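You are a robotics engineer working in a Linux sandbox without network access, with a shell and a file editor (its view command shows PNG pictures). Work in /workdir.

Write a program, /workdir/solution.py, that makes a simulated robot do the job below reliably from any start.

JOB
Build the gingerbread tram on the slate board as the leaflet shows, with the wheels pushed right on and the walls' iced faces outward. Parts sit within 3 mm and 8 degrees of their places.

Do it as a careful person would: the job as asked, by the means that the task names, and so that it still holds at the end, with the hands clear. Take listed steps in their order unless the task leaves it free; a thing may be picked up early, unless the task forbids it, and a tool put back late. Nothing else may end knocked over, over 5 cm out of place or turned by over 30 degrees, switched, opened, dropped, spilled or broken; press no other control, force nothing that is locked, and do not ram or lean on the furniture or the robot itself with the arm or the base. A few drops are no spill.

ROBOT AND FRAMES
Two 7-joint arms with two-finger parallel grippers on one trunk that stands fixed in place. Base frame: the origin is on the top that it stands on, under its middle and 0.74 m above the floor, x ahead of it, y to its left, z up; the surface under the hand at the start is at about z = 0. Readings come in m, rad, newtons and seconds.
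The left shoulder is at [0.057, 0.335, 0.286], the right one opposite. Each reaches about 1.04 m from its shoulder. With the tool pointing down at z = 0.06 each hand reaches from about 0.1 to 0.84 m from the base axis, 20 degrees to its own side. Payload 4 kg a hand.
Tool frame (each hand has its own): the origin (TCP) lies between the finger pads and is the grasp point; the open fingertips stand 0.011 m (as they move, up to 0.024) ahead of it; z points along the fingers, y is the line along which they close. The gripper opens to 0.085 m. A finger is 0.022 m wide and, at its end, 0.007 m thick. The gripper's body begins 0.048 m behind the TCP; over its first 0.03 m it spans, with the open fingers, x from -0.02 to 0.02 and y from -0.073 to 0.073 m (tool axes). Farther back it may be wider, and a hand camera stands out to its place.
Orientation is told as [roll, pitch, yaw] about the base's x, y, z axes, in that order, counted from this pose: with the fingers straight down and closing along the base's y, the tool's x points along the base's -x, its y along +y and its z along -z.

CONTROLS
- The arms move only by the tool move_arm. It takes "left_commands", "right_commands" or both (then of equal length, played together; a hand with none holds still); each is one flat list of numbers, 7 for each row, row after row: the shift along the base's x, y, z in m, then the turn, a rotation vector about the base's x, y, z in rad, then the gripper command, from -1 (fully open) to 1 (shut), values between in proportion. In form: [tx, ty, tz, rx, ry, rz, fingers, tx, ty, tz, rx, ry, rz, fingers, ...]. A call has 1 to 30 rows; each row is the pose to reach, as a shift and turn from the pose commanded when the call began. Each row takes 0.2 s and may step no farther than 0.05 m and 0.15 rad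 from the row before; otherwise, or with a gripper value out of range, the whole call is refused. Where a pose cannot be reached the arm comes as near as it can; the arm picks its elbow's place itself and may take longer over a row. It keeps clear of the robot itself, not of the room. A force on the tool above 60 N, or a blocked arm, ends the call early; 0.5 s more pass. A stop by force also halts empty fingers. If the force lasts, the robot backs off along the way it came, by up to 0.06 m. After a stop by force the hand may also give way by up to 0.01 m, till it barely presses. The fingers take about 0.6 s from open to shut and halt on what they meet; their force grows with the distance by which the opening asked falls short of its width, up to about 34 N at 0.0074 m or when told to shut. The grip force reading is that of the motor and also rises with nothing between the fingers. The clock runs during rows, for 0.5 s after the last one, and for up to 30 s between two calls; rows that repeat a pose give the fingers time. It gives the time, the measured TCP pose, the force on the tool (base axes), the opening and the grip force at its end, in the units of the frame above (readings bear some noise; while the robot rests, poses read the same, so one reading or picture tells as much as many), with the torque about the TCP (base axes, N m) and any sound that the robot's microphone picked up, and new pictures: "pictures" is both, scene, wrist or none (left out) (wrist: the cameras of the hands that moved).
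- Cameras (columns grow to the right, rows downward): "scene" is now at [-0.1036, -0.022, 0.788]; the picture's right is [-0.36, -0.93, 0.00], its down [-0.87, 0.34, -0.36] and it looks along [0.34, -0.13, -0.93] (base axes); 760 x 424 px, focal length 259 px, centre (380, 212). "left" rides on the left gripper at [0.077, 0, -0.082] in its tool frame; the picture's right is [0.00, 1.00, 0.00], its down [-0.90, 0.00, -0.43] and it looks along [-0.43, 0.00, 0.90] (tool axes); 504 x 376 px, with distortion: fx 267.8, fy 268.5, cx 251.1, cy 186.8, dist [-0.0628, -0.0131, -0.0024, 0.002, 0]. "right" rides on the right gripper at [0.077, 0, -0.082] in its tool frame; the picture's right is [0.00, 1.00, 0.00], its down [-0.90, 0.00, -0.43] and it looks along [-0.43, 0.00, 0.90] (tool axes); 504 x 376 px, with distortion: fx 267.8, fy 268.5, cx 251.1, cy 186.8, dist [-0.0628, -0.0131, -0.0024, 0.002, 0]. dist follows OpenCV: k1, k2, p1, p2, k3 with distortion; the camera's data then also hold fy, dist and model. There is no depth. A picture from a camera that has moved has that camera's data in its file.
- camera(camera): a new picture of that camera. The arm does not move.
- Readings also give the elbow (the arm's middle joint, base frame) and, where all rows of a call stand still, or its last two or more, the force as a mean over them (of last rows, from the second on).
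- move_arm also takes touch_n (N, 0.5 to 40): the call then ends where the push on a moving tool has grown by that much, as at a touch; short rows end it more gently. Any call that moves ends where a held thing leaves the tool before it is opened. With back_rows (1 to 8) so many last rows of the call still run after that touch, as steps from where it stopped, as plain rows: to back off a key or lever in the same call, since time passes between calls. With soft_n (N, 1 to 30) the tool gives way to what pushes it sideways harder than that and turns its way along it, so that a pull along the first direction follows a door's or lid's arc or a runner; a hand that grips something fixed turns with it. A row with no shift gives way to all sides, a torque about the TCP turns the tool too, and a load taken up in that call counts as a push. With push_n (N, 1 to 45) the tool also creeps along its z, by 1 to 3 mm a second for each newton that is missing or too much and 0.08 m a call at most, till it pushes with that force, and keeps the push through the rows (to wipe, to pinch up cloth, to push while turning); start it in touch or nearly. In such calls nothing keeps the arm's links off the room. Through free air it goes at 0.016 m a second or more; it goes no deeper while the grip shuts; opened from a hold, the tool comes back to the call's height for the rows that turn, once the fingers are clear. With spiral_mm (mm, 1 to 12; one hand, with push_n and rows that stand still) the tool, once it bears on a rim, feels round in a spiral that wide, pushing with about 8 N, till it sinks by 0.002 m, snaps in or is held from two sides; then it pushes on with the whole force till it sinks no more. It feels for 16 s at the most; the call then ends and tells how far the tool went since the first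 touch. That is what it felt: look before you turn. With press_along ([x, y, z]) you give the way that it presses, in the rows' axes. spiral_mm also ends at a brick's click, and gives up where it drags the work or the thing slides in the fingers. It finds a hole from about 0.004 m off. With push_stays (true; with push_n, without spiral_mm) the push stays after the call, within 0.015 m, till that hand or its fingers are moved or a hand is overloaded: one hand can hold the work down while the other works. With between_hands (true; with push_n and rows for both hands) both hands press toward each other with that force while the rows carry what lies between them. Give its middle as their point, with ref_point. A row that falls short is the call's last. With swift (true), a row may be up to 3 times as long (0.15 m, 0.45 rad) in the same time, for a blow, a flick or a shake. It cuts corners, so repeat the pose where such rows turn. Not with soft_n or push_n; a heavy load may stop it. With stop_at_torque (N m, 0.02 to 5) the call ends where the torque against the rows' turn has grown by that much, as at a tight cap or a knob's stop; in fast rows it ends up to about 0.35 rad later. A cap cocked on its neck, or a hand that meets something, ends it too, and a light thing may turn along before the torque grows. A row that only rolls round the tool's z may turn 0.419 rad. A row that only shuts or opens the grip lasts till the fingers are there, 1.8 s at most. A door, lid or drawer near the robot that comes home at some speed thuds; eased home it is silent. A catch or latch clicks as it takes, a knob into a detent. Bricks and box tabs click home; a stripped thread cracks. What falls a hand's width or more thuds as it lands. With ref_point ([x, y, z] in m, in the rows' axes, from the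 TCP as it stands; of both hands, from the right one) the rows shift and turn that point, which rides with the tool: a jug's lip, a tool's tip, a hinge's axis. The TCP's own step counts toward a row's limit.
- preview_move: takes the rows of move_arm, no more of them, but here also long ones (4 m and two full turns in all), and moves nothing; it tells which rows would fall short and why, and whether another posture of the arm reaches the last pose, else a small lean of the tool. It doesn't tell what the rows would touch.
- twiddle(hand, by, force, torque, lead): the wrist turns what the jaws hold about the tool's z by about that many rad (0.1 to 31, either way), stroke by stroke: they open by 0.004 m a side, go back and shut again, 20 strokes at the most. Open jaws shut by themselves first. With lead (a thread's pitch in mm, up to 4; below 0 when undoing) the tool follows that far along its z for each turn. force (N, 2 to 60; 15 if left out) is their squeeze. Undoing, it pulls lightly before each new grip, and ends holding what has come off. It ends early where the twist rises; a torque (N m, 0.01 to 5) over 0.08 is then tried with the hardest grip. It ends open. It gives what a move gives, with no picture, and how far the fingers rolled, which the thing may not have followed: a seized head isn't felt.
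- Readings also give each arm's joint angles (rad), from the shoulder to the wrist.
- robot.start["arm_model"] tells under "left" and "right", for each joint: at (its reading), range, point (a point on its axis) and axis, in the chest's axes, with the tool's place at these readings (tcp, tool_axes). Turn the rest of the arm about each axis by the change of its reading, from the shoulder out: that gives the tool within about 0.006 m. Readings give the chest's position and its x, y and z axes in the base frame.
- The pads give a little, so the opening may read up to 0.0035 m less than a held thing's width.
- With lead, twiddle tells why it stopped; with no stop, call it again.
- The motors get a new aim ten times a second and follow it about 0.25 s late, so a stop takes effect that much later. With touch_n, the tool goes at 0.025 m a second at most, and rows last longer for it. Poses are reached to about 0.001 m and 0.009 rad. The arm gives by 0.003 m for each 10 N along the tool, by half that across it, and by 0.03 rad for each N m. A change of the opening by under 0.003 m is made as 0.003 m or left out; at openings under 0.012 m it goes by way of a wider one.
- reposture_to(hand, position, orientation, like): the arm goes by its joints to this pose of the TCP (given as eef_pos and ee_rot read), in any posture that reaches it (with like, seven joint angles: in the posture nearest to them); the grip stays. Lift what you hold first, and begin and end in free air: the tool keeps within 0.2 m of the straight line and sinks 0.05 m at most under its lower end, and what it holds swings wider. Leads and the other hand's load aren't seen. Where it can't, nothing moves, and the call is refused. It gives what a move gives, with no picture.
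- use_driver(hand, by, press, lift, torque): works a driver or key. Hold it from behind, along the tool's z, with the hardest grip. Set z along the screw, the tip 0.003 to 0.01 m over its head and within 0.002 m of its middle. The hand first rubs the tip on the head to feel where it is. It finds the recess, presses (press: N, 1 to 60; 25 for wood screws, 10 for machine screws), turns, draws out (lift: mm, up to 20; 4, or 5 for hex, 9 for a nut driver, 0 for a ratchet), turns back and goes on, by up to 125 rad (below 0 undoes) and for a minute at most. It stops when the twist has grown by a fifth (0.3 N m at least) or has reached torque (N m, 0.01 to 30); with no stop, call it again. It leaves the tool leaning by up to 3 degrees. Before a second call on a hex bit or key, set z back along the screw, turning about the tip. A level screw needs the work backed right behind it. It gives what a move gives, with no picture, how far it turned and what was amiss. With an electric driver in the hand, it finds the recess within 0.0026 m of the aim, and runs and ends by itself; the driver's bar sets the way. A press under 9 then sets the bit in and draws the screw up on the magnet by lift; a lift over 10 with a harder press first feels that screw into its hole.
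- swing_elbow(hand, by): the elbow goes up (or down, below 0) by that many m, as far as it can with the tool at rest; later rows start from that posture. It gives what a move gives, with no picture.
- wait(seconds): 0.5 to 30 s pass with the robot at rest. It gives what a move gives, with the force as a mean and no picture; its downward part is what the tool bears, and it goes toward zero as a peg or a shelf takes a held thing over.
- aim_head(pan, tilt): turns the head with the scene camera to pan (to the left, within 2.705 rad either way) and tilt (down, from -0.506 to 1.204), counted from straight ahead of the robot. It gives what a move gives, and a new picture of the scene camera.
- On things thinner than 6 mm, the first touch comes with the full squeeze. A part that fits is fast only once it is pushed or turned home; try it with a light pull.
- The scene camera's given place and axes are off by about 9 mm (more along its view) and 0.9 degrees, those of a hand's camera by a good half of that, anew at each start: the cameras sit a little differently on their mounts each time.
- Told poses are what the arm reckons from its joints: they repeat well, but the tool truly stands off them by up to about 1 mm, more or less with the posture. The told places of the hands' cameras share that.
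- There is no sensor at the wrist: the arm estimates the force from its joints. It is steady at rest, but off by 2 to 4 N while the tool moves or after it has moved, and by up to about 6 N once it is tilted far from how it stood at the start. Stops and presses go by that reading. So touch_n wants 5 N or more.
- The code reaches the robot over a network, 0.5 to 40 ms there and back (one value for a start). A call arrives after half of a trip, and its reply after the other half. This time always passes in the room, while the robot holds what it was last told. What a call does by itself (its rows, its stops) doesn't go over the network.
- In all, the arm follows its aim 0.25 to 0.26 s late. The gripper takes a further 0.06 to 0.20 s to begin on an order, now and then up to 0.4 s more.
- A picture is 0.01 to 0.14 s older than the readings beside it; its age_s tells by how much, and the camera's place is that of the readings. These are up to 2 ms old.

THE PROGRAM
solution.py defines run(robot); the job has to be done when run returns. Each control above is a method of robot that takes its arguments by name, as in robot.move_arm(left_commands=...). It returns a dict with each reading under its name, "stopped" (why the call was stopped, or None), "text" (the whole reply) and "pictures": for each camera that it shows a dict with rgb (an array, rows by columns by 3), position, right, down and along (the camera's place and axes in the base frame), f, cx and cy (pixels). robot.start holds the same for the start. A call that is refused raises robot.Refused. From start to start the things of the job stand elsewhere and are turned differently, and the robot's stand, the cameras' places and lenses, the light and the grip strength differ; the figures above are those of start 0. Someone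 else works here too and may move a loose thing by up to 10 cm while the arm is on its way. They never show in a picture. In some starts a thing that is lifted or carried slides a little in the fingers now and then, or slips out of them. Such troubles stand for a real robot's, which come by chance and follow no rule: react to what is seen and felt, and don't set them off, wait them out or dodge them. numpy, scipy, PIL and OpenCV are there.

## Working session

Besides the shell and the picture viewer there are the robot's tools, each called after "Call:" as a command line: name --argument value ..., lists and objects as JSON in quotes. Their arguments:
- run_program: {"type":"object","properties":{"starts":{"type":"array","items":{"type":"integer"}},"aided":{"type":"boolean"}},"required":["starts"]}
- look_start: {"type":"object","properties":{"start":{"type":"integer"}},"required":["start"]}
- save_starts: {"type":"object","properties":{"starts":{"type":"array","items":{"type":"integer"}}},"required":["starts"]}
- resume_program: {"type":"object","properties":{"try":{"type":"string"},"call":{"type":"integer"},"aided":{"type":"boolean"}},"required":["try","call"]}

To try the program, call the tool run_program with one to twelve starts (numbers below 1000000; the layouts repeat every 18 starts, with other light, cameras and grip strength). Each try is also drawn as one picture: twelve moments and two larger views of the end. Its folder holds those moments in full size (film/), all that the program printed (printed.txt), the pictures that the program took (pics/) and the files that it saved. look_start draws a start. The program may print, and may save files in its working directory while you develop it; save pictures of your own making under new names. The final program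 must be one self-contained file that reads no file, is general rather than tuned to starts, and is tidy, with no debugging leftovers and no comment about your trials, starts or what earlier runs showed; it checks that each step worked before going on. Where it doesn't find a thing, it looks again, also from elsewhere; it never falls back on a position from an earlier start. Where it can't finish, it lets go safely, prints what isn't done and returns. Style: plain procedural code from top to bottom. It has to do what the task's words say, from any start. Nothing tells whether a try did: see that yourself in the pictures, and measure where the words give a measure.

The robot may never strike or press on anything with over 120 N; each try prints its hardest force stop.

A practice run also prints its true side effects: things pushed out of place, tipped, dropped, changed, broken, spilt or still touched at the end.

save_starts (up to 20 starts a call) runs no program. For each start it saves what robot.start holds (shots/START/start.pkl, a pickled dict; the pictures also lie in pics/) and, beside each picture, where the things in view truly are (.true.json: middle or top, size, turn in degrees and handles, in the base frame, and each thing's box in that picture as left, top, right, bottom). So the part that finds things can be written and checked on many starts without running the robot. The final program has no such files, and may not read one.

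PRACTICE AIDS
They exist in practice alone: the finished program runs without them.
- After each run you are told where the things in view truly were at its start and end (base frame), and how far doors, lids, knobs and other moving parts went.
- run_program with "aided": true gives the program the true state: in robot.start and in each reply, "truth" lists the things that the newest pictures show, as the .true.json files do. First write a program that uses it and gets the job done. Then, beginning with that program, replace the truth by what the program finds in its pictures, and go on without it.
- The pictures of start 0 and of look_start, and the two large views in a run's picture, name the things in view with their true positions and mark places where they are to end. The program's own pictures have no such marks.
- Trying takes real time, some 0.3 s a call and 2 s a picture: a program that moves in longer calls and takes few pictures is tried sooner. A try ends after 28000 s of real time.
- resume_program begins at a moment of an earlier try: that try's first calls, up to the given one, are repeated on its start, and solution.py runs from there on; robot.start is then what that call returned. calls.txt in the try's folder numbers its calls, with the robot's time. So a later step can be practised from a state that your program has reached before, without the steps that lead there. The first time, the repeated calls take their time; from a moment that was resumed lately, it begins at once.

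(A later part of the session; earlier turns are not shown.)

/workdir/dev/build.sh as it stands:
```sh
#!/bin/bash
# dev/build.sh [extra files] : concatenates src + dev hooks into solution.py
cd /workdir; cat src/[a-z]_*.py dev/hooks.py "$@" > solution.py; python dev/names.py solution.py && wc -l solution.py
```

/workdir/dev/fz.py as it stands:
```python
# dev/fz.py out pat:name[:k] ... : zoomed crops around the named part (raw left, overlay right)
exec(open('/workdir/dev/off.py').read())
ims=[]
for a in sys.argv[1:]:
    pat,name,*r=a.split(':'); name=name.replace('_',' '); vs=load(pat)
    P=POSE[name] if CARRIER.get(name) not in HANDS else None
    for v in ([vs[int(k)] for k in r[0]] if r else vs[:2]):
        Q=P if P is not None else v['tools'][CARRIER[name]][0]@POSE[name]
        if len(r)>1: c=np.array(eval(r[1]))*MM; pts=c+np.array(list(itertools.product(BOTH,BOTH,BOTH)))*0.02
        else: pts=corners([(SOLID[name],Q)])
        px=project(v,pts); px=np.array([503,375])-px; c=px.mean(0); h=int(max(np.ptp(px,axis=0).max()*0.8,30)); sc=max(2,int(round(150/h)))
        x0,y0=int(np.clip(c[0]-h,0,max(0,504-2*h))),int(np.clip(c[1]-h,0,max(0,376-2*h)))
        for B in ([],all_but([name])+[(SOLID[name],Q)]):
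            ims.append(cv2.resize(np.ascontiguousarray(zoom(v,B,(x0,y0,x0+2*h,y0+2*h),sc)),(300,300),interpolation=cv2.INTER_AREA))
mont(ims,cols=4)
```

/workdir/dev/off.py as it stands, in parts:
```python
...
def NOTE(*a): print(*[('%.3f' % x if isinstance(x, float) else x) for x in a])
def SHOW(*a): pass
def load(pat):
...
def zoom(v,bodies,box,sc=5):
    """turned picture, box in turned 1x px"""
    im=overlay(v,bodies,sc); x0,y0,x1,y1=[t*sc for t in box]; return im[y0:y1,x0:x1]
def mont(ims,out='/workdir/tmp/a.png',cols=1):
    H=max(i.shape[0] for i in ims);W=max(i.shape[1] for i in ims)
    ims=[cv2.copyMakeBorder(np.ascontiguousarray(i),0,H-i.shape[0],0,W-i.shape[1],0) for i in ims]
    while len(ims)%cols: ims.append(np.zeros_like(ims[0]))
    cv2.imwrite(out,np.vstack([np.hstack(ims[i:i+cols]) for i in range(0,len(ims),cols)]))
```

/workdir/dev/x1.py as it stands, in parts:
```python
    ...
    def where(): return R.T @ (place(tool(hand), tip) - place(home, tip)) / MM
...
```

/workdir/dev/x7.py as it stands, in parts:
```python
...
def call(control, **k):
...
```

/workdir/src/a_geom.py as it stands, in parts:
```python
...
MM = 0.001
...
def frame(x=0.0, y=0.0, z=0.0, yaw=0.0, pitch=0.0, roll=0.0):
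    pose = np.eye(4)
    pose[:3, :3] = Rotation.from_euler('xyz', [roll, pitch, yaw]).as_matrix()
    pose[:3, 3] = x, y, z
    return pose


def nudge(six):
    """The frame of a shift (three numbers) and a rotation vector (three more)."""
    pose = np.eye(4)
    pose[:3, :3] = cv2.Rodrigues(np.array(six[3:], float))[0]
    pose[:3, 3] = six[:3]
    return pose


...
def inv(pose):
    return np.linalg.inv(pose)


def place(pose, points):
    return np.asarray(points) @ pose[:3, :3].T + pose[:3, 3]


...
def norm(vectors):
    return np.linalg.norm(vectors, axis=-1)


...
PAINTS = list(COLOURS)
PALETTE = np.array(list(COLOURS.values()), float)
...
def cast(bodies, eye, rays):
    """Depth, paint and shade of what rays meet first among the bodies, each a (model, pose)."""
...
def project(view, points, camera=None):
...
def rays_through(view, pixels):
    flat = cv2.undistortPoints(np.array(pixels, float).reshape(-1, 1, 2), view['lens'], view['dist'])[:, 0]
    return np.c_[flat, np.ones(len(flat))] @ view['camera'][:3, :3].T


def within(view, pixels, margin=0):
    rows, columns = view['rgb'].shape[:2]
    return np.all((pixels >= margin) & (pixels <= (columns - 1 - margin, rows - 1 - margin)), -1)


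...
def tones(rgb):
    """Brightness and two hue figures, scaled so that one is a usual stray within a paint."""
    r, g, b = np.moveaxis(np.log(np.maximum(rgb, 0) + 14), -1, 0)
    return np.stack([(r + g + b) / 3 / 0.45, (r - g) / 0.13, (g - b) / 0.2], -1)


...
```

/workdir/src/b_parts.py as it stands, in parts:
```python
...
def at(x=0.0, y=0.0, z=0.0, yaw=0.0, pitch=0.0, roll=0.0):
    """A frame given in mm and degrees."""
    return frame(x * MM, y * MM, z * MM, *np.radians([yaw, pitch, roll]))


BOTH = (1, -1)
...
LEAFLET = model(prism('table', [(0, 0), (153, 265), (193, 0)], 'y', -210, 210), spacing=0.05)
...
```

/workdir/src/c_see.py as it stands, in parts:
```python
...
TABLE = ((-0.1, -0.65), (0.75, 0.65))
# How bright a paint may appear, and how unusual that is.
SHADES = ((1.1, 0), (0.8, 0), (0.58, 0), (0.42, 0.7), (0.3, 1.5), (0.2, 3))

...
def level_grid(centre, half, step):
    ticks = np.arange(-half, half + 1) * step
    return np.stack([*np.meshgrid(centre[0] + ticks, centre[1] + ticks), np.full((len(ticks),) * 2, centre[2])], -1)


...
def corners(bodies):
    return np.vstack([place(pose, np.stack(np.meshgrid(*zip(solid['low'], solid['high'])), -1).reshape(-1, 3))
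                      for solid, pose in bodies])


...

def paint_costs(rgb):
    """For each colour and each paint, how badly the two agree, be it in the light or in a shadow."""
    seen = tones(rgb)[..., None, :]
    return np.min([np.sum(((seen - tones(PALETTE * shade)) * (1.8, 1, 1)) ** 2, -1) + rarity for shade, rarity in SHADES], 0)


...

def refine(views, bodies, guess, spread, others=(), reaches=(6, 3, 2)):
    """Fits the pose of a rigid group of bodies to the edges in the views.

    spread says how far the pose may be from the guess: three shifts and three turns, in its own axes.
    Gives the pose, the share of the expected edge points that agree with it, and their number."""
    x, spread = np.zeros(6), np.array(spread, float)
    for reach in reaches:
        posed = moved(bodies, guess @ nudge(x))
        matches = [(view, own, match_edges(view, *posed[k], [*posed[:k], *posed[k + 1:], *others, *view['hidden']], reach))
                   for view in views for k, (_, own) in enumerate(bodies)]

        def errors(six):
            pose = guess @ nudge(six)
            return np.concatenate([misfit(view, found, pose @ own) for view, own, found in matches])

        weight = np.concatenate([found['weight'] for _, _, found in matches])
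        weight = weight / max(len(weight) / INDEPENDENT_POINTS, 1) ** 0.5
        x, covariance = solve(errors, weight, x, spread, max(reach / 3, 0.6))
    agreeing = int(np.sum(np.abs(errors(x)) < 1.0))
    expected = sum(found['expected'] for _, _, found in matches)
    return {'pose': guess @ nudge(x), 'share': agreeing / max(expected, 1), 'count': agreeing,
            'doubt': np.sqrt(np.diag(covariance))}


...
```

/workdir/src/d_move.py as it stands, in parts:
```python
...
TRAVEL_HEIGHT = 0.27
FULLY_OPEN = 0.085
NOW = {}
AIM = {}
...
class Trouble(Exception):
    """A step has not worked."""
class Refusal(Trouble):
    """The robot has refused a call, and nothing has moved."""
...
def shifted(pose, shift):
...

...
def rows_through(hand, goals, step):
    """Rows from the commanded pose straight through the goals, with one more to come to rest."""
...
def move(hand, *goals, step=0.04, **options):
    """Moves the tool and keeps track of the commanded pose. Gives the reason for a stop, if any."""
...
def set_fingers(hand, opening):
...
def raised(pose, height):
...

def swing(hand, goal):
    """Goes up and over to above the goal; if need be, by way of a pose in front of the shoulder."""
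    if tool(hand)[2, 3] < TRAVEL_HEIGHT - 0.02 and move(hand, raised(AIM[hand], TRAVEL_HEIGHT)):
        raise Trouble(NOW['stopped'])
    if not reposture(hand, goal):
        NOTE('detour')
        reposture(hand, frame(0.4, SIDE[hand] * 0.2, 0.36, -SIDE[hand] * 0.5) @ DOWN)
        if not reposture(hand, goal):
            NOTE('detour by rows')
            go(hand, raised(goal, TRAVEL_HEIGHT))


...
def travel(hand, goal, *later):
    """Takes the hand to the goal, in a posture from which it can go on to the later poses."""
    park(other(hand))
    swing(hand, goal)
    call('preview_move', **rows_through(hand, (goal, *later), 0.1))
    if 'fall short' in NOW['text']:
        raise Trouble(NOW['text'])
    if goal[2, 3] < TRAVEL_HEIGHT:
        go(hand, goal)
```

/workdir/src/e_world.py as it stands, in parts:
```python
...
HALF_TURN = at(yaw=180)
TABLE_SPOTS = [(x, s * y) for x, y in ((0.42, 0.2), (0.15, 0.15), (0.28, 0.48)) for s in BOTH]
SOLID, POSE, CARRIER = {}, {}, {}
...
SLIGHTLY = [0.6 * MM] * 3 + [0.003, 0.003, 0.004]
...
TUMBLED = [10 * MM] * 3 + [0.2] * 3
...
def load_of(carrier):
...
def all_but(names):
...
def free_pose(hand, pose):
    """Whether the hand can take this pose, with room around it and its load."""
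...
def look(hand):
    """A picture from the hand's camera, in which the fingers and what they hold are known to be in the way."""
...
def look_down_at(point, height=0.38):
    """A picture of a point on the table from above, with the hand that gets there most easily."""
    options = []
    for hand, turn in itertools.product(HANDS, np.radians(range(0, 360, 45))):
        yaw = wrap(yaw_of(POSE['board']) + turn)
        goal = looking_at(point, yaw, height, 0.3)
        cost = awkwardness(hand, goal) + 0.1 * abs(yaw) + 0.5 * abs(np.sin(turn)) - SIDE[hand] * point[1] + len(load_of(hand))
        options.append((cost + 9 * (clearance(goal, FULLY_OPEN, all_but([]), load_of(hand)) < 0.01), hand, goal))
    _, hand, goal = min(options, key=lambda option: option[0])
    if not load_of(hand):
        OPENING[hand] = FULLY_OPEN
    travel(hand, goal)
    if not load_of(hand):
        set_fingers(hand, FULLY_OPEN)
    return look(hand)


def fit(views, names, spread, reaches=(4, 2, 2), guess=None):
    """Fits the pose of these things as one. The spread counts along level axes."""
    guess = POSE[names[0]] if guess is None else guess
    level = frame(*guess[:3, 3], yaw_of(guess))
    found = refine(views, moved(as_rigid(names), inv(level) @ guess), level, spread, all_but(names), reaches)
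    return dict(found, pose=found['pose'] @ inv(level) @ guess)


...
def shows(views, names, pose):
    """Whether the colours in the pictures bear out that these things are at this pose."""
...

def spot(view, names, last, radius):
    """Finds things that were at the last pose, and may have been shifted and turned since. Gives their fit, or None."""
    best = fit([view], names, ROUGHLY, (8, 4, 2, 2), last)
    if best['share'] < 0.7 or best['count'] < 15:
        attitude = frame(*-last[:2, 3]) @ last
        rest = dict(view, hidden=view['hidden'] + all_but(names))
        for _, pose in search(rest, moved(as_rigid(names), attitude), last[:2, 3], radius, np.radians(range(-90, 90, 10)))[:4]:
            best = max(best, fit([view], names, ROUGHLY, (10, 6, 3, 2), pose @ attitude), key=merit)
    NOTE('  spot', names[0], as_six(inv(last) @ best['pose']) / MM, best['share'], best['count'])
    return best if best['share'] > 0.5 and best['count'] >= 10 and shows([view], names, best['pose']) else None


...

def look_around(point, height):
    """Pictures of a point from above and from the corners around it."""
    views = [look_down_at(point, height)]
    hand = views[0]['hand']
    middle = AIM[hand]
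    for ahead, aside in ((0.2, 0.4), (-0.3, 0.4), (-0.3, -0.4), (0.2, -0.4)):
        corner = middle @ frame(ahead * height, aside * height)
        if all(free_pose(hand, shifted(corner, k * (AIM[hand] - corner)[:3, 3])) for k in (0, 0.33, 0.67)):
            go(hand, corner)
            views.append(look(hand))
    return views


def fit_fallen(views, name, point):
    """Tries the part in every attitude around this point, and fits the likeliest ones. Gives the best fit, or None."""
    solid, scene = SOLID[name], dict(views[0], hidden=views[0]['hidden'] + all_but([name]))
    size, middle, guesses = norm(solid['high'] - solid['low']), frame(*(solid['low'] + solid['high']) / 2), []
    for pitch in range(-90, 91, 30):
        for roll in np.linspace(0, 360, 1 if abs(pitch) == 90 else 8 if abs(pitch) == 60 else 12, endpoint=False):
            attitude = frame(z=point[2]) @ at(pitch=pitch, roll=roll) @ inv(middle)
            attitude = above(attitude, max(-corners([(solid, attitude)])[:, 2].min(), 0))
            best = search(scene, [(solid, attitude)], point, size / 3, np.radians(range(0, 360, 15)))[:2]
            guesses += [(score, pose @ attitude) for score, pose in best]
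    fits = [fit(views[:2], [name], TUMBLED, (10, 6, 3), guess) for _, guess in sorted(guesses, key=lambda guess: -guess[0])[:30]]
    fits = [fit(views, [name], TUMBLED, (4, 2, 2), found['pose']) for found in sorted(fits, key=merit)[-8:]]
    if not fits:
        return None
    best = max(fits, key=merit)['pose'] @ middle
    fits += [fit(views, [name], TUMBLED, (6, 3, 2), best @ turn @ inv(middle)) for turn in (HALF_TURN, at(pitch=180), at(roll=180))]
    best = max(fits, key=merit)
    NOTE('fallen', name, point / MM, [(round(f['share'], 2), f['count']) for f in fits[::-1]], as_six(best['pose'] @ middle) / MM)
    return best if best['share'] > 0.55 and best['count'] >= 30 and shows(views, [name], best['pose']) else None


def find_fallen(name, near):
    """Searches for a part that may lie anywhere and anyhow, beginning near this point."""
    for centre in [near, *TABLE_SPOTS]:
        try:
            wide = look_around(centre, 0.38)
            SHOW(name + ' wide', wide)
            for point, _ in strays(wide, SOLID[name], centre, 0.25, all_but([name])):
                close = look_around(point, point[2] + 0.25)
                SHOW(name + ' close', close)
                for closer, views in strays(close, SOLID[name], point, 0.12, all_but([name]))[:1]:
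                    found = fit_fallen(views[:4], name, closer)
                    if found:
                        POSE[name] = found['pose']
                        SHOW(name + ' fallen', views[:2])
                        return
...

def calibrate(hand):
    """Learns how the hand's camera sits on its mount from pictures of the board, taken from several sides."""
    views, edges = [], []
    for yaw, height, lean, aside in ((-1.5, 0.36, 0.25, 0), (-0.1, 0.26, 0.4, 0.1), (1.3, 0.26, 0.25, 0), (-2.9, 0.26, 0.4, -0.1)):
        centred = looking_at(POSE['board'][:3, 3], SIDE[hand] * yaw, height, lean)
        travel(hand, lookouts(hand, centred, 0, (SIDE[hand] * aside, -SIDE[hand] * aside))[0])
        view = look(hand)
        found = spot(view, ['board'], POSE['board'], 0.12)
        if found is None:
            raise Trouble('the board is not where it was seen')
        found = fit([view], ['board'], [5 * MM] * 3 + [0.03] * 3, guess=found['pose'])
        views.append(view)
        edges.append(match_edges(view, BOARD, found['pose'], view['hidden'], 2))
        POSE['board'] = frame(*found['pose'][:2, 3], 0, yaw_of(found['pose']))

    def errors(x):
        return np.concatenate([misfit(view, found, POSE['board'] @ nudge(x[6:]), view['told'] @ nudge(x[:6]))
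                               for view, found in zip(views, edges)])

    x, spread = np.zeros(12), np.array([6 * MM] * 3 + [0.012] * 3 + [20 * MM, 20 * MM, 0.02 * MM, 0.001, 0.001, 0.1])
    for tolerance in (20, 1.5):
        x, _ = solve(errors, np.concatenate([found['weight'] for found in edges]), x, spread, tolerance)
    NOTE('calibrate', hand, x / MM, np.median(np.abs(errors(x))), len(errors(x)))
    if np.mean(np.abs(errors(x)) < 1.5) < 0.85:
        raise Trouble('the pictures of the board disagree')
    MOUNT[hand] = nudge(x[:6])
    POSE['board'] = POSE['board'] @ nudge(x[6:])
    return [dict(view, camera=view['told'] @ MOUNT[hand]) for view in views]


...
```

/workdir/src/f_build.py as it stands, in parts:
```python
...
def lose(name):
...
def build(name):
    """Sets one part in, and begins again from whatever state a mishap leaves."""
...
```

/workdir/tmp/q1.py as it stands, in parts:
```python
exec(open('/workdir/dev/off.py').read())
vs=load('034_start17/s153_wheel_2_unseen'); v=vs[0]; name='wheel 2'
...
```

View /workdir/tmp/a.png

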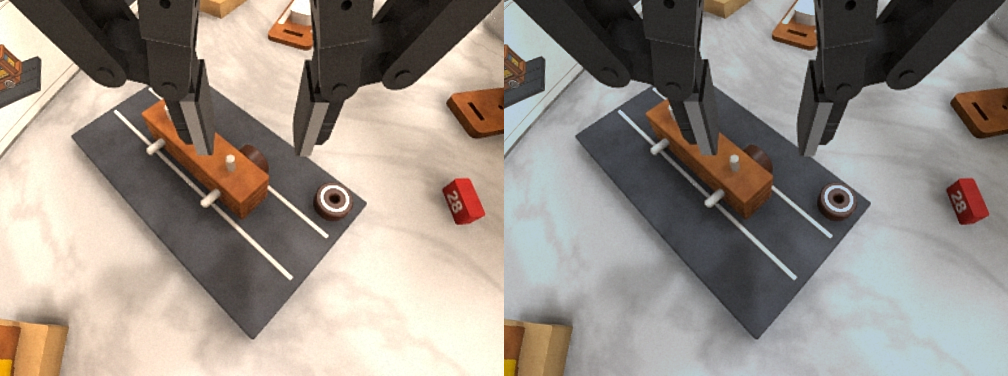

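```bash
cd /workdir && python - <<'EOF'
def sub(path, old, new):
    s=open(path).read(); assert s.count(old)==1, (path, old, s.count(old)); open(path,'w').write(s.replace(old,new))
def between(path, a, b, new):
    s=open(path).read(); i=s.index(a); j=s.index(b,i); open(path,'w').write(s[:i]+new+s[j:])
between('src/c_see.py', 'def paint_costs(', 'def refine(', '''def with_gains(view, known):
    """The view with, for each pixel, the known bodies' depth and how much better than they each paint accounts for it."""
    seen = tones(cv2.GaussianBlur(view['rgb'], None, 0.6))[..., None, :]
    costs = np.full((*seen.shape[:2], len(PAINTS)), 9, np.float32)
    for shade, rarity in SHADES:
        costs = np.minimum(costs, np.square(seen - np.float32(tones(PALETTE * shade))) @ np.float32([3, 1, 1]) + rarity)
    costs[..., PAINTS.index('finger')] = 0
    eye, shape = view['camera'][:3, 3], costs.shape[:2]
    rays = rays_through(view, np.stack(np.meshgrid(*map(np.arange, shape[::-1])), -1))
    depth, paint, _ = cast(known + view['hidden'], eye, rays)
    ground = eye[:2] + rays[:, :2] * (eye[2] / np.maximum(-rays[:, 2:], 1e-6))
    printed = cast([body for body in known if body[0] is LEAFLET], eye, rays)[0] < depth + 0.01
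    paint[np.where(np.isinf(depth), (ground != ground.clip(*TABLE)).any(1), printed)] = PAINTS.index('finger')
    near = cv2.dilate(np.uint8(paint.reshape(shape)[..., None] == np.arange(len(PAINTS))), np.ones((5, 5)))
    return dict(view, depth=depth.reshape(shape), gains=(np.where(near, costs, 9).min(-1, keepdims=True) - costs).clip(-4, 4))


def pixels_of(view, points):
    """The rows and columns at which points appear, and whether the known bodies leave them in sight."""
    pixels = project(view, points)
    inside = within(view, pixels)
    columns, rows = np.moveaxis((pixels * inside[..., None] + 0.5).astype(int), -1, 0)
    return rows, columns, inside & (place(inv(view['camera']), points)[..., 2] < view['depth'][rows, columns])


def strays(views, solid, centre, radius):
    """The likeliest points around centre where the pictures agree on something of the solid's colours that isn't known."""
    size, step = norm(solid['high'] - solid['low']), radius / 80
    paints = [p['paint'] for p in solid['prisms'] if p['paint'] < PAINTS.index('hollow')]
    grids = np.float32([level_grid((*centre[:2], z), 80, step) for z in np.arange(0.003, 0.17, 0.006)])
    signs, sights = [], 0
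    for view in views:
        rows, columns, in_sight = pixels_of(view, grids)
        signs.append(np.clip(view['gains'][..., paints].max(-1) - 1, 0, 3)[rows, columns] / 3 * in_sight)
        sights += in_sight
    agreement = (np.sum(signs, 0) - np.max(signs, 0)) / np.maximum(sights - 1, 1)
    agreement = np.array([cv2.GaussianBlur(level, None, size / 6 / step) for level in agreement])
    agreement /= 1 + (norm(grids[..., :2] - centre[:2]) / radius) ** 2
    points = []
    while len(points) < 2 and agreement.max() > 0.02:
        points.append(grids[np.unravel_index(agreement.argmax(), agreement.shape)])
        NOTE('stray', points[-1] / MM, float(agreement.max()))
        agreement[norm(grids[..., :2] - points[-1][:2]) < size] = 0
    return points


def skin(solid):
    """Points spread over the solid as seen from its six sides, each with its paint and its area as an outward vector."""
    size, pieces = solid['high'] - solid['low'], []
    for axis, side in itertools.product(range(3), BOTH):
        counts = np.where(np.arange(3) == axis, 1, np.ceil(size / (size @ np.roll(size, 1) / 170) ** 0.5))
        cells = np.stack(np.meshgrid(*[(np.arange(count) + 0.5) / count for count in counts]), -1).reshape(-1, 3)
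        outward = side * np.eye(3)[axis]
        rays = solid['low'] + cells * size - 50 * outward
        depth, paint, _ = cast([(solid, np.eye(4))], 50 * outward, rays)
        pieces += [(50 * outward + d * ray, p, outward * np.prod(size / counts) / size[axis])
                   for d, ray, p in zip(depth, rays, paint) if np.isfinite(d)]
    return [np.array(column) for column in zip(*pieces)]


def gain(views, surface, turns, shifts):
    """For each of many poses of a solid with this skin, how much better the pictures are accounted for with it there."""
    points, paints, areas = surface
    points, areas = points @ turns.transpose(0, 2, 1) + shifts[:, None], areas @ turns.transpose(0, 2, 1)
    total = np.sum((points[..., 2] < -2 * MM) * norm(areas), 1) * -len(views)
    for view in views:
        rows, columns, in_sight = pixels_of(view, points)
        sight = view['camera'][:3, 3] - points
        total += np.sum(view['gains'][rows, columns, paints] * in_sight * np.maximum(np.sum(areas * sight, -1), 0) / norm(sight), 1)
    return total


def tumble(views, solid, point):
    """Tries the solid in many attitudes around the point and improves each by chance steps. Gives the best poses."""
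    chance, surface = np.random.default_rng(0), skin(solid)
    size, middle = norm(solid['high'] - solid['low']), (solid['low'] + solid['high']) / 2
    surface[0] -= middle
    flat = Rotation.from_euler('zxz', np.c_[chance.integers(4, size=(600, 2)) * np.pi / 2, chance.uniform(0, 2 * np.pi, 600)])
    turns = np.r_[flat.as_matrix(), Rotation.from_quat(chance.normal(size=(600, 4))).as_matrix()]
    shifts = point + chance.normal(size=(len(turns), 3)) * size / 10
    scores = gain(views, surface, turns, shifts)
    for keep, reach in ((600, 1), (300, 0.7), (100, 0.45), (40, 0.25), (20, 0.12)):
        turns, shifts, scores = (values[np.argsort(-scores)[:keep]] for values in (turns, shifts, scores))
        for _ in range(int(180 / keep ** 0.5)):
            step = chance.normal(size=(keep, 6)) * (chance.random((keep, 6)) < 0.5) * reach
            trial = Rotation.from_rotvec(step[:, 3:] * 0.4).as_matrix() @ turns, shifts + step[:, :3] * size / 10
            better = (new := gain(views, surface, *trial)) > scores
            turns[better], shifts[better], scores[better] = trial[0][better], trial[1][better], new[better]
    return [nudge([*shifts[k], *Rotation.from_matrix(turns[k]).as_rotvec()]) @ frame(*-middle) for k in np.argsort(-scores)]


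''')
f='src/e_world.py'
between(f, 'def fit_fallen(', 'def calibrate(', '''def fit_fallen(views, name, point):
    """Fits the part, in whatever attitude, around this point. Gives the fit that accounts best for the pictures, or None."""
    def judged(guess):
        found = fit(views, [name], TUMBLED, (5, 3, 2, 2), guess)
        return dict(found, gain=gain(views, surface, found['pose'][None, :3, :3], found['pose'][None, :3, 3])[0] * found['share'] ** 0.5)

    solid, surface = SOLID[name], skin(SOLID[name])
    middle = frame(*(solid['low'] + solid['high']) / 2)
    fits = [judged(guess) for guess in tumble(views, solid, point)[:10]]
    best = max(fits, key=lambda found: found['gain'])
    fits += [judged(best['pose'] @ middle @ turn @ inv(middle)) for turn in (HALF_TURN, at(pitch=180), at(roll=180))]
    best = max(fits, key=lambda found: found['gain'])
    NOTE('fallen', name, (round(best['share'], 2), best['count']), place(best['pose'] @ middle, [0, 0, 0]) / MM, 'up', best['pose'][2, :3], [(round(f['share'], 2), int(f['gain'] * 1e5)) for f in fits])
    return best if best['count'] >= 30 and convincing(views, [name], best) else None


def find_fallen(name, near):
    """Searches for a part that may lie anywhere and anyhow, beginning near this point."""
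    for centre in [near, *TABLE_SPOTS]:
        try:
            for point in strays(look_around(centre, 0.38), SOLID[name], centre, 0.25):
                views = look_around(point, point[2] + 0.25)
                SHOW(name + ' close', views)
                for closer in strays(views, SOLID[name], point, 0.12)[:1]:
                    found = fit_fallen(views, name, closer)
                    if found:
                        POSE[name] = found['pose']
                        SHOW(name + ' fallen', views)
                        return
        except Trouble as trouble:
            print(f'No picture from there: {trouble}')
    raise Trouble(f'the {name} is nowhere to be seen')


''')
between(f, 'def look_around(', 'def fit_fallen(', '''def look_around(point, height):
    """Pictures of a point from above and from the corners around it, compared with all that is known to be there."""
    views = [look_down_at(point, height)]
    hand = views[0]['hand']
    middle = AIM[hand]
    for ahead, aside in ((0.2, 0.4), (-0.3, 0.4), (-0.3, -0.4), (0.2, -0.4)):
        corner = middle @ frame(ahead * height, aside * height)
        if all(free_pose(hand, shifted(corner, k * (AIM[hand] - corner)[:3, 3])) for k in (0, 0.33, 0.67)):
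            if move(hand, corner):
                raise Trouble(NOW['stopped'])
            views.append(look(hand))
    SHOW('around', views)
    return [with_gains(view, all_but([])) for view in views]


''')
between(f, 'def spot(', 'def spot(', '''def convincing(views, names, found):
    """Whether nearly all of the fit's edges are there, or most of them and the colours too."""
    if found['share'] > 0.85 and found['count'] >= 60:
        return True
    return found['share'] > 0.5 and found['count'] >= 10 and shows(views, names, found['pose'])


''')
sub(f, "best if best['share'] > 0.5 and best['count'] >= 10 and shows([view], names, best['pose']) else None", "best if convincing([view], names, best) else None")
EOF
dev/build.sh; cat > tmp/q2.py <<'EOF'
exec(open('/workdir/dev/off.py').read())
ims=[]
for a in sys.argv[1:]:
    pat,name,*r=a.split(':'); name=name.replace('_',' '); vs=load(pat); lose(name); t=time.time()
    vs=[with_gains(v,all_but([])) for v in vs]; t1=time.time()
    v=vs[0]; c=v['camera'][:3,3]+v['camera'][:3,:3]@[0,-0.146,1]*0.25 if not r else np.array(eval(r[0]))*MM
    pts=strays(vs,SOLID[name],c,0.12); t2=time.time()
    f=fit_fallen(vs,name,pts[0]) if pts else None; print(pat,len(vs),bool(f),'%.1f %.1f %.1f'%(t1-t,t2-t1,time.time()-t2))
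    if not pts: continue
    Q=f['pose'] if f else frame(*pts[0])
    for v in sorted(vs,key=lambda v:-(fit([v],[name],SLIGHTLY,(2,),Q)['count']))[:2]:
        px=np.array([503,375])-project(v,corners([(SOLID[name],Q)])); c=px.mean(0); h=int(max(np.ptp(px,axis=0).max()*0.7,25)); sc=max(2,int(round(120/h)))
        x0,y0=int(np.clip(c[0]-h,0,max(0,504-2*h))),int(np.clip(c[1]-h,0,max(0,376-2*h)))
        ims.append(cv2.resize(np.ascontiguousarray(zoom(v,all_but([name])+[(SOLID[name],Q)],(x0,y0,x0+2*h,y0+2*h),sc)),(240,240),interpolation=cv2.INTER_AREA))
mont(ims,cols=6)
EOF
python tmp/q2.py 034_start10/s284_wheel_4_close:wheel_4 034_start10/s318_wheel_4_close:wheel_4 034_start10/s142_wheel_1_close:wheel_1 034_start17/s147_wheel_2_close:wheel_2 034_start13/s222_wheel_4_close:wheel_4 034_start13/s375_end_wall_2_close:end_wall_2 030_start14/s455:sign_2:380,37,20 030_start14/s810:pantograph:185,106,3  030_start9/s611:pantograph:304,-26,40 2>&1 | cut -c1-260
```

```text
unused: []
1662 solution.py
stray [ 424.82 -130.87   33.  ] 0.387
fallen wheel 4 (0.83, 133) [ 425.99 -132.82   27.42] up [-0.24  0.01 -0.97] [(0.75, 260), (0.79, 264), (0.83, 288), (0.69, 217), (0.72, 252), (0.78, 265), (0.76, 257), (0.76, 276), (0.76, 263), (0.71, 262), (0.73, 279), (0.76, 258), (0.79, 266)]
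  shows wheel 4 0.712
034_start10/s284_wheel_4_close 5 True 4.1 0.4 4.0
stray [ 424.94 -130.64   33.  ] 0.405
fallen wheel 4 (0.78, 120) [ 426.25 -132.74   27.56] up [-0.3   0.05 -0.95] [(0.7, 252), (0.77, 274), (0.76, 268), (0.71, 278), (0.77, 280), (0.75, 267), (0.75, 255), (0.78, 288), (0.68, 271), (0.73, 257), (0.74, 287), (0.73, 263), (0.76, 252)]
  shows wheel 4 0.718
034_start10/s318_wheel_4_close 5 True 4.3 0.4 3.6
stray [ 358.02 -186.24   33.  ] 0.419
stray [ 409.02 -175.74   21.  ] 0.025
fallen wheel 1 (0.85, 116) [ 357.72 -188.81   27.4 ] up [ 0.06 -0.01  1.  ] [(0.83, 360), (0.83, 341), (0.79, 332), (0.87, 361), (0.82, 350), (0.85, 385), (0.82, 355), (0.8, 350), (0.83, 340), (0.82, 335), (0.81, 375), (0.8, 353), (0.78, 370)]
  shows wheel 1 0.756
034_start10/s142_wheel_1_close 5 True 3.8 0.4 3.5
stray [283.51  64.39  21.  ] 0.696
stray [394.51  79.39  21.  ] 0.021
fallen wheel 2 (0.96, 289) [283.9   64.88  19.34] up [ 0.   -1.    0.02] [(0.97, 801), (0.96, 784), (0.97, 810), (0.96, 796), (0.96, 826), (0.96, 823), (0.97, 801), (0.96, 805), (0.98, 817), (0.97, 810), (0.97, 809), (0.96, 787), (0.95, 815)]
034_start17/s147_wheel_2_close 5 True 4.2 0.5 4.3
stray [ 338.6  -123.44   27.  ] 0.473
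fallen wheel 4 (0.79, 99) [ 338.79 -125.03   27.49] up [ 0.3  -0.46  0.83] [(0.63, 377), (0.72, 411), (0.62, 392), (0.79, 437), (0.61, 368), (0.69, 386), (0.68, 383), (0.64, 393), (0.7, 404), (0.73, 380), (0.79, 429), (0.69, 402), (0.75, 413)]
  shows wheel 4 0.840
034_start13/s222_wheel_4_close 5 True 4.1 0.5 4.0
stray [ 124.46 -177.02    3.  ] 0.467
fallen end wall 2 (0.83, 433) [ 124.62 -166.69   36.95] up [-1.    0.01 -0.  ] [(0.83, 2232), (0.83, 2232), (0.83, 2232), (0.76, 2013), (0.73, 2040), (0.46, 1399), (0.44, 1359), (0.45, 1407), (0.44, 1370), (0.76, 2011), (0.67, 1561), (0.76, 2008), (0.64, 1397)
  shows end wall 2 0.967
034_start13/s375_end_wall_2_close 3 True 2.4 0.3 2.9
stray [374.   38.5  21. ] 0.539
stray [323. 106. 135.] 0.071
fallen sign 2 (0.99, 189) [384.55  37.84  16.44] up [-0.46  0.   -0.89] [(0.99, 396), (0.98, 394), (0.97, 394), (0.98, 394), (0.98, 396), (0.98, 395), (0.98, 396), (0.98, 393), (0.99, 397), (0.98, 394), (0.98, 394), (0.96, 344), (0.93, 337)]
030_start14/s455 2 True 1.6 0.2 2.1
stray [180.5 115.    3. ] 0.049
fallen pantograph (0.29, 32) [186.34 115.59  18.47] up [-0.31 -0.25 -0.92] [(0.46, -193), (0.38, -99), (0.23, -48), (0.45, -173), (0.29, -42), (0.38, -75), (0.36, -168), (0.34, -71), (0.28, -162), (0.51, -200), (0.27, -108), (0.32, -81), (0.31, -64)]
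030_start14/s810 2 False 1.8 0.2 1.5
stray [304. -32.  33.] 0.033
stray [344.5  28.  135. ] 0.020
fallen pantograph (0.66, 19) [309.25 -26.58  41.71] up [-0.48 -0.24 -0.85] [(0.79, 20), (0.72, 31), (0.58, 21), (0.39, -26), (0.67, 25), (0.6, 37), (0.37, -31), (0.59, 31), (0.66, 38), (0.38, -21), (0.55, 16), (0.6, -24), (0.69, -9)]
030_start9/s611 2 False 1.8 0.3 1.8
```

View /workdir/tmp/a.png

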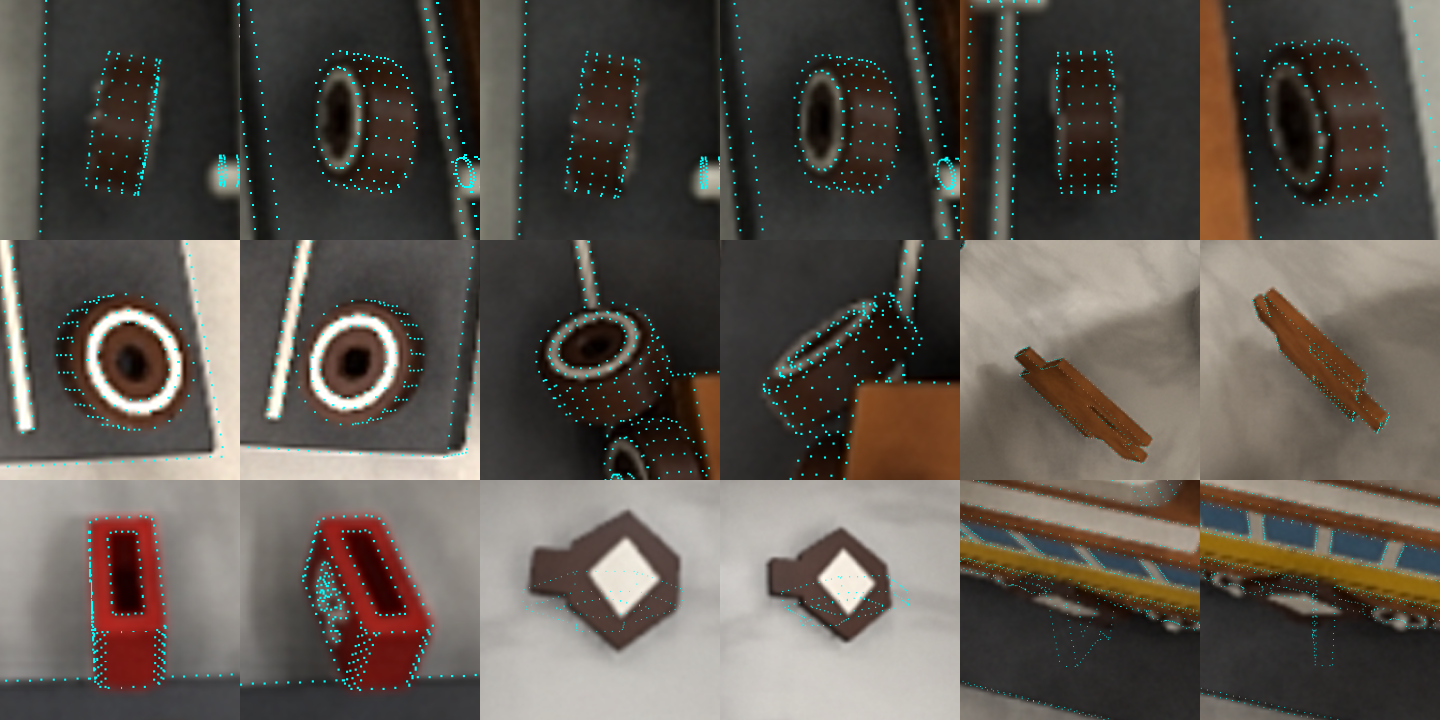

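```bash
cd /workdir && python - <<'EOF'
def sub(path, old, new):
    s=open(path).read(); assert s.count(old)==1, (path, old, s.count(old)); open(path,'w').write(s.replace(old,new))
f='src/c_see.py'
sub(f, '''# How bright a paint may appear, and how unusual that is.
SHADES = ((1.1, 0), (0.8, 0), (0.58, 0), (0.42, 0.7), (0.3, 1.5), (0.2, 3))''',
'''# How bright a paint may appear, the sheen on it, and how unusual that is for a thing and for the table.
SHADES = ((1.1, 0, 0, 0), (0.8, 0, 0, 0), (0.58, 0, 0, 0.7), (0.42, 0, 0.7, 2.5), (0.3, 0, 1.5, 5), (0.2, 0, 3, 8),
          (0.5, 18, 0.5, 2), (0.75, 28, 0.7, 0), (0.9, 50, 1.5, 0))''')
sub(f, '''    for shade, rarity in SHADES:
        costs = np.minimum(costs, np.square(seen - np.float32(tones(PALETTE * shade))) @ np.float32([3, 1, 1]) + rarity)''',
'''    for shade, sheen, on_things, on_table in SHADES:
        rarity = np.float32([on_table] + [on_things] * (len(PAINTS) - 1))
        costs = np.minimum(costs, np.square(seen - np.float32(tones(PALETTE * shade + sheen))) @ np.float32([3, 1, 1]) + rarity)''')
EOF
dev/build.sh; python tmp/q2.py 034_start10/s284_wheel_4_close:wheel_4 034_start17/s147_wheel_2_close:wheel_2 034_start13/s375_end_wall_2_close:end_wall_2 030_start14/s455:sign_2:380,37,20 030_start14/s810:pantograph:185,106,3  030_start9/s611:pantograph:304,-26,40 2>&1 | cut -c1-120; dev/build.sh dev/x7.py
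```

```text
unused: []
1664 solution.py
stray [ 424.82 -130.87   33.  ] 0.429
fallen wheel 4 (0.77, 108) [ 425.83 -132.64   27.25] up [-0.94 -0.02 -0.33] [(0.7, 391), (0.7, 386), (0.77, 421), (0.74,
  shows wheel 4 0.703
034_start10/s284_wheel_4_close 5 True 5.0 0.4 3.8
stray [283.51  64.39  21.  ] 0.677
stray [183.01  28.39  15.  ] 0.023
fallen wheel 2 (0.96, 288) [283.94  64.93  19.32] up [ 0.    1.   -0.02] [(0.97, 930), (0.96, 892), (0.98, 924), (0.95, 
034_start17/s147_wheel_2_close 5 True 4.9 0.4 4.1
stray [ 124.46 -177.02    3.  ] 0.480
fallen end wall 2 (0.83, 433) [ 124.62 -166.69   36.95] up [-1.    0.01 -0.  ] [(0.83, 2286), (0.83, 2286), (0.83, 2286)
  shows end wall 2 0.966
034_start13/s375_end_wall_2_close 3 True 2.5 0.3 2.7
stray [374.  37.  21.] 0.575
stray [323.  110.5 129. ] 0.058
fallen sign 2 (0.99, 184) [384.55  37.85  16.44] up [-0.46  0.   -0.89] [(0.99, 438), (0.99, 440), (0.98, 435), (0.98, 4
030_start14/s455 2 True 1.8 0.2 2.2
stray [186.5 106.    3. ] 0.361
stray [66.5 43.  87. ] 0.074
fallen pantograph (1.0, 220) [178.88 102.43   3.09] up [-0.04  1.   -0.03] [(0.99, 528), (0.99, 534), (0.99, 522), (0.99
030_start14/s810 2 True 2.1 0.2 1.7
stray [301. -38.  45.] 0.034
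stray [341.5  23.5 135. ] 0.023
fallen pantograph (0.64, 21) [311.02 -31.86  31.93] up [-0.46 -0.29  0.84] [(0.64, 48), (0.71, -9), (0.68, 43), (0.56, 8
030_start9/s611 2 False 2.0 0.2 1.8
unused: []
1697 solution.py
```

```bash
cd /workdir && sed -n 64,75p runs/034_start10/calls.txt | cut -c1-260; grep -E "^\[(25[0-9]|26[0-9]|27[0-9]) " runs/034_start13/log.txt | cut -c1-150; sed -n 165,167p runs/034_start17/calls.txt | cut -c1-200; grep -E "guess floor|spot floor" runs/034_start10/log.txt | cut -c1-120
```

```text
64 174.6 s camera
65 188.3 s reposture_to
66 191.6 s move_arm
67 192.3 s move_arm
68 197.8 s reposture_to
69 199.9 s move_arm
70 200.6 s move_arm
71 208.2 s reposture_to
72 215.1 s reposture_to
73 215.1 s preview_move
74 216.0 s move_arm
75 216.0 s camera
[252 557/454] place [304.77 -70.68   0.2 ] [-0.01 -0.02  0.04 -0.49  0.03 -0.03] 0.977 1705
[252 557/454]   shows wheel 4 0.863
[252 557/454] CHECK wheel 4 [ 0.12  0.09 -0.55  3.91  1.71  5.18] 0.550 33 True
[252 557/460] grip floor ('right', 1, 0, 0, 0, 0) 0.812 True [45.    0.   19.92]
[258 578/471]   spot floor [-0.19  0.35  0.24 -0.2  -0.61 -0.5 ] 0.924 483
[258 578/471]   shows floor 0.981
[260 580/474] TROUBLE floor the floor has been moved
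[263 583/485] grip floor ('right', 2, 1, 0, 0, 180) 1.028 True [-45.     0.    19.92]
[268 597/494]   spot floor [-40.47 -59.57  -0.11  -0.72   0.05 -34.  ] 0.900 413
[268 597/494]   shows floor 0.986
[268 597/494] TROUBLE floor the floor has been moved
[271 600/508] grip floor ('right', 1, 0, 0, 0, 180) 1.192 True [45.    0.   19.92]
[276 626/522]   spot floor [ 0.08 -0.69  0.45 -0.76  0.59  0.37] 0.962 328
[276 626/522]   shows floor 0.984
[278 627/524] part floor [-0.   -0.01 -0.01 -1.92 -0.09  0.08] 0.964 743 z 0.431
165 421.6 s camera
166 423.8 s move_arm
167 424.5 s move_arm
[47 138/86] guess floor 0.469 [ 438.62 -182.08]
[47 138/86]   spot floor [  0.17   0.66   0.11  -0.02  -0.05 -23.93] 0.109 7
[47 138/86]   spot floor [0. 0. 0. 0. 0. 0.] 0.000 0
[51 151/94]   spot floor [  4.09   1.38  -0.01  -0.05  -0.07 -32.26] 0.200 11
[51 151/94] guess floor 0.469 [ 419.15 -129.79]
[51 151/94]   spot floor [-4.14  2.71  0.02 -0.   -0.01 15.86] 0.322 28
[51 151/94]   spot floor [  3.81   4.62   0.03  -0.02  -0.15 -71.28] 0.091 6
[55 155/98]   spot floor [  2.44   1.92   0.28  -0.04   0.04 -34.07] 0.338 22
[55 155/98] guess floor 0.460 [ 349.8  -158.91]
[55 155/98]   spot floor [0. 0. 0. 0. 0. 0.] 0.000 0
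[55 155/99]   spot floor [-0.31  5.71  0.03 -0.01 -0.02 81.27] 0.162 11
[59 159/103]   spot floor [ 1.82  3.12 -0.03 -0.01 -0.03 41.96] 0.250 6
[64 175/113] guess floor 0.476 [128.77 321.29]
[69 192/119] guess floor 0.475 [100.32 280.65]
[74 201/124] guess floor 0.465 [430.28 -19.43]
[74 201/125]   spot floor [ -0.82  -8.88  -0.32  -0.05   0.21 -90.46] 0.055 14
[74 201/125]   spot floor [ -7.71  -0.26   0.06   0.01   0.   -58.65] 0.052 13
[79 216/131]   spot floor [-1.26 -7.    0.12  0.04 -0.02  1.78] 0.100 21
[83 220/135] guess floor 0.560 [ 198.39 -526.71]
[87 228/139]   spot floor [  2.23  -7.35   0.5    1.56  -3.25 166.59] 0.943 281
```

```bash
cd /workdir && python - <<'EOF'
def sub(path, old, new):
    s=open(path).read(); assert s.count(old)==1, (path, old, s.count(old)); open(path,'w').write(s.replace(old,new))
def between(path, a, b, new):
    s=open(path).read(); i=s.index(a); j=s.index(b,i); open(path,'w').write(s[:i]+new+s[j:])
f='src/d_move.py'
sub(f, '''def swing(hand, goal):''', '''def preview(hand, *goals):
    call('preview_move', **rows_through(hand, goals, 0.1))
    if 'fall short' in NOW['text']:
        NOTE('preview', NOW['text'][:200])
        raise Refusal(f'the {hand} arm cannot get there')


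def swing(hand, goal):''')
sub(f, '''            NOTE('detour by rows')
''', '''            NOTE('detour by rows')
            preview(hand, raised(goal, TRAVEL_HEIGHT))
''')
sub(f, '''    call('preview_move', **rows_through(hand, (goal, *later), 0.1))
    if 'fall short' in NOW['text']:
        raise Trouble(NOW['text'])
''', '''    preview(hand, goal, *later)
''')
f='src/e_world.py'
between(f, "    _, hand, goal = min(options, key=lambda option: option[0])\n    if not load_of", "def fit(", '''    for _, hand, goal in sorted(options, key=lambda option: option[0])[:3]:
        try:
            travel(hand, goal)
        except Refusal:
            continue
        if not load_of(hand):
            set_fingers(hand, FULLY_OPEN)
        return look(hand)
    raise Trouble('no hand gets there')


''')
EOF
dev/build.sh dev/x7.py
```

```text
unused: []
1705 solution.py
```

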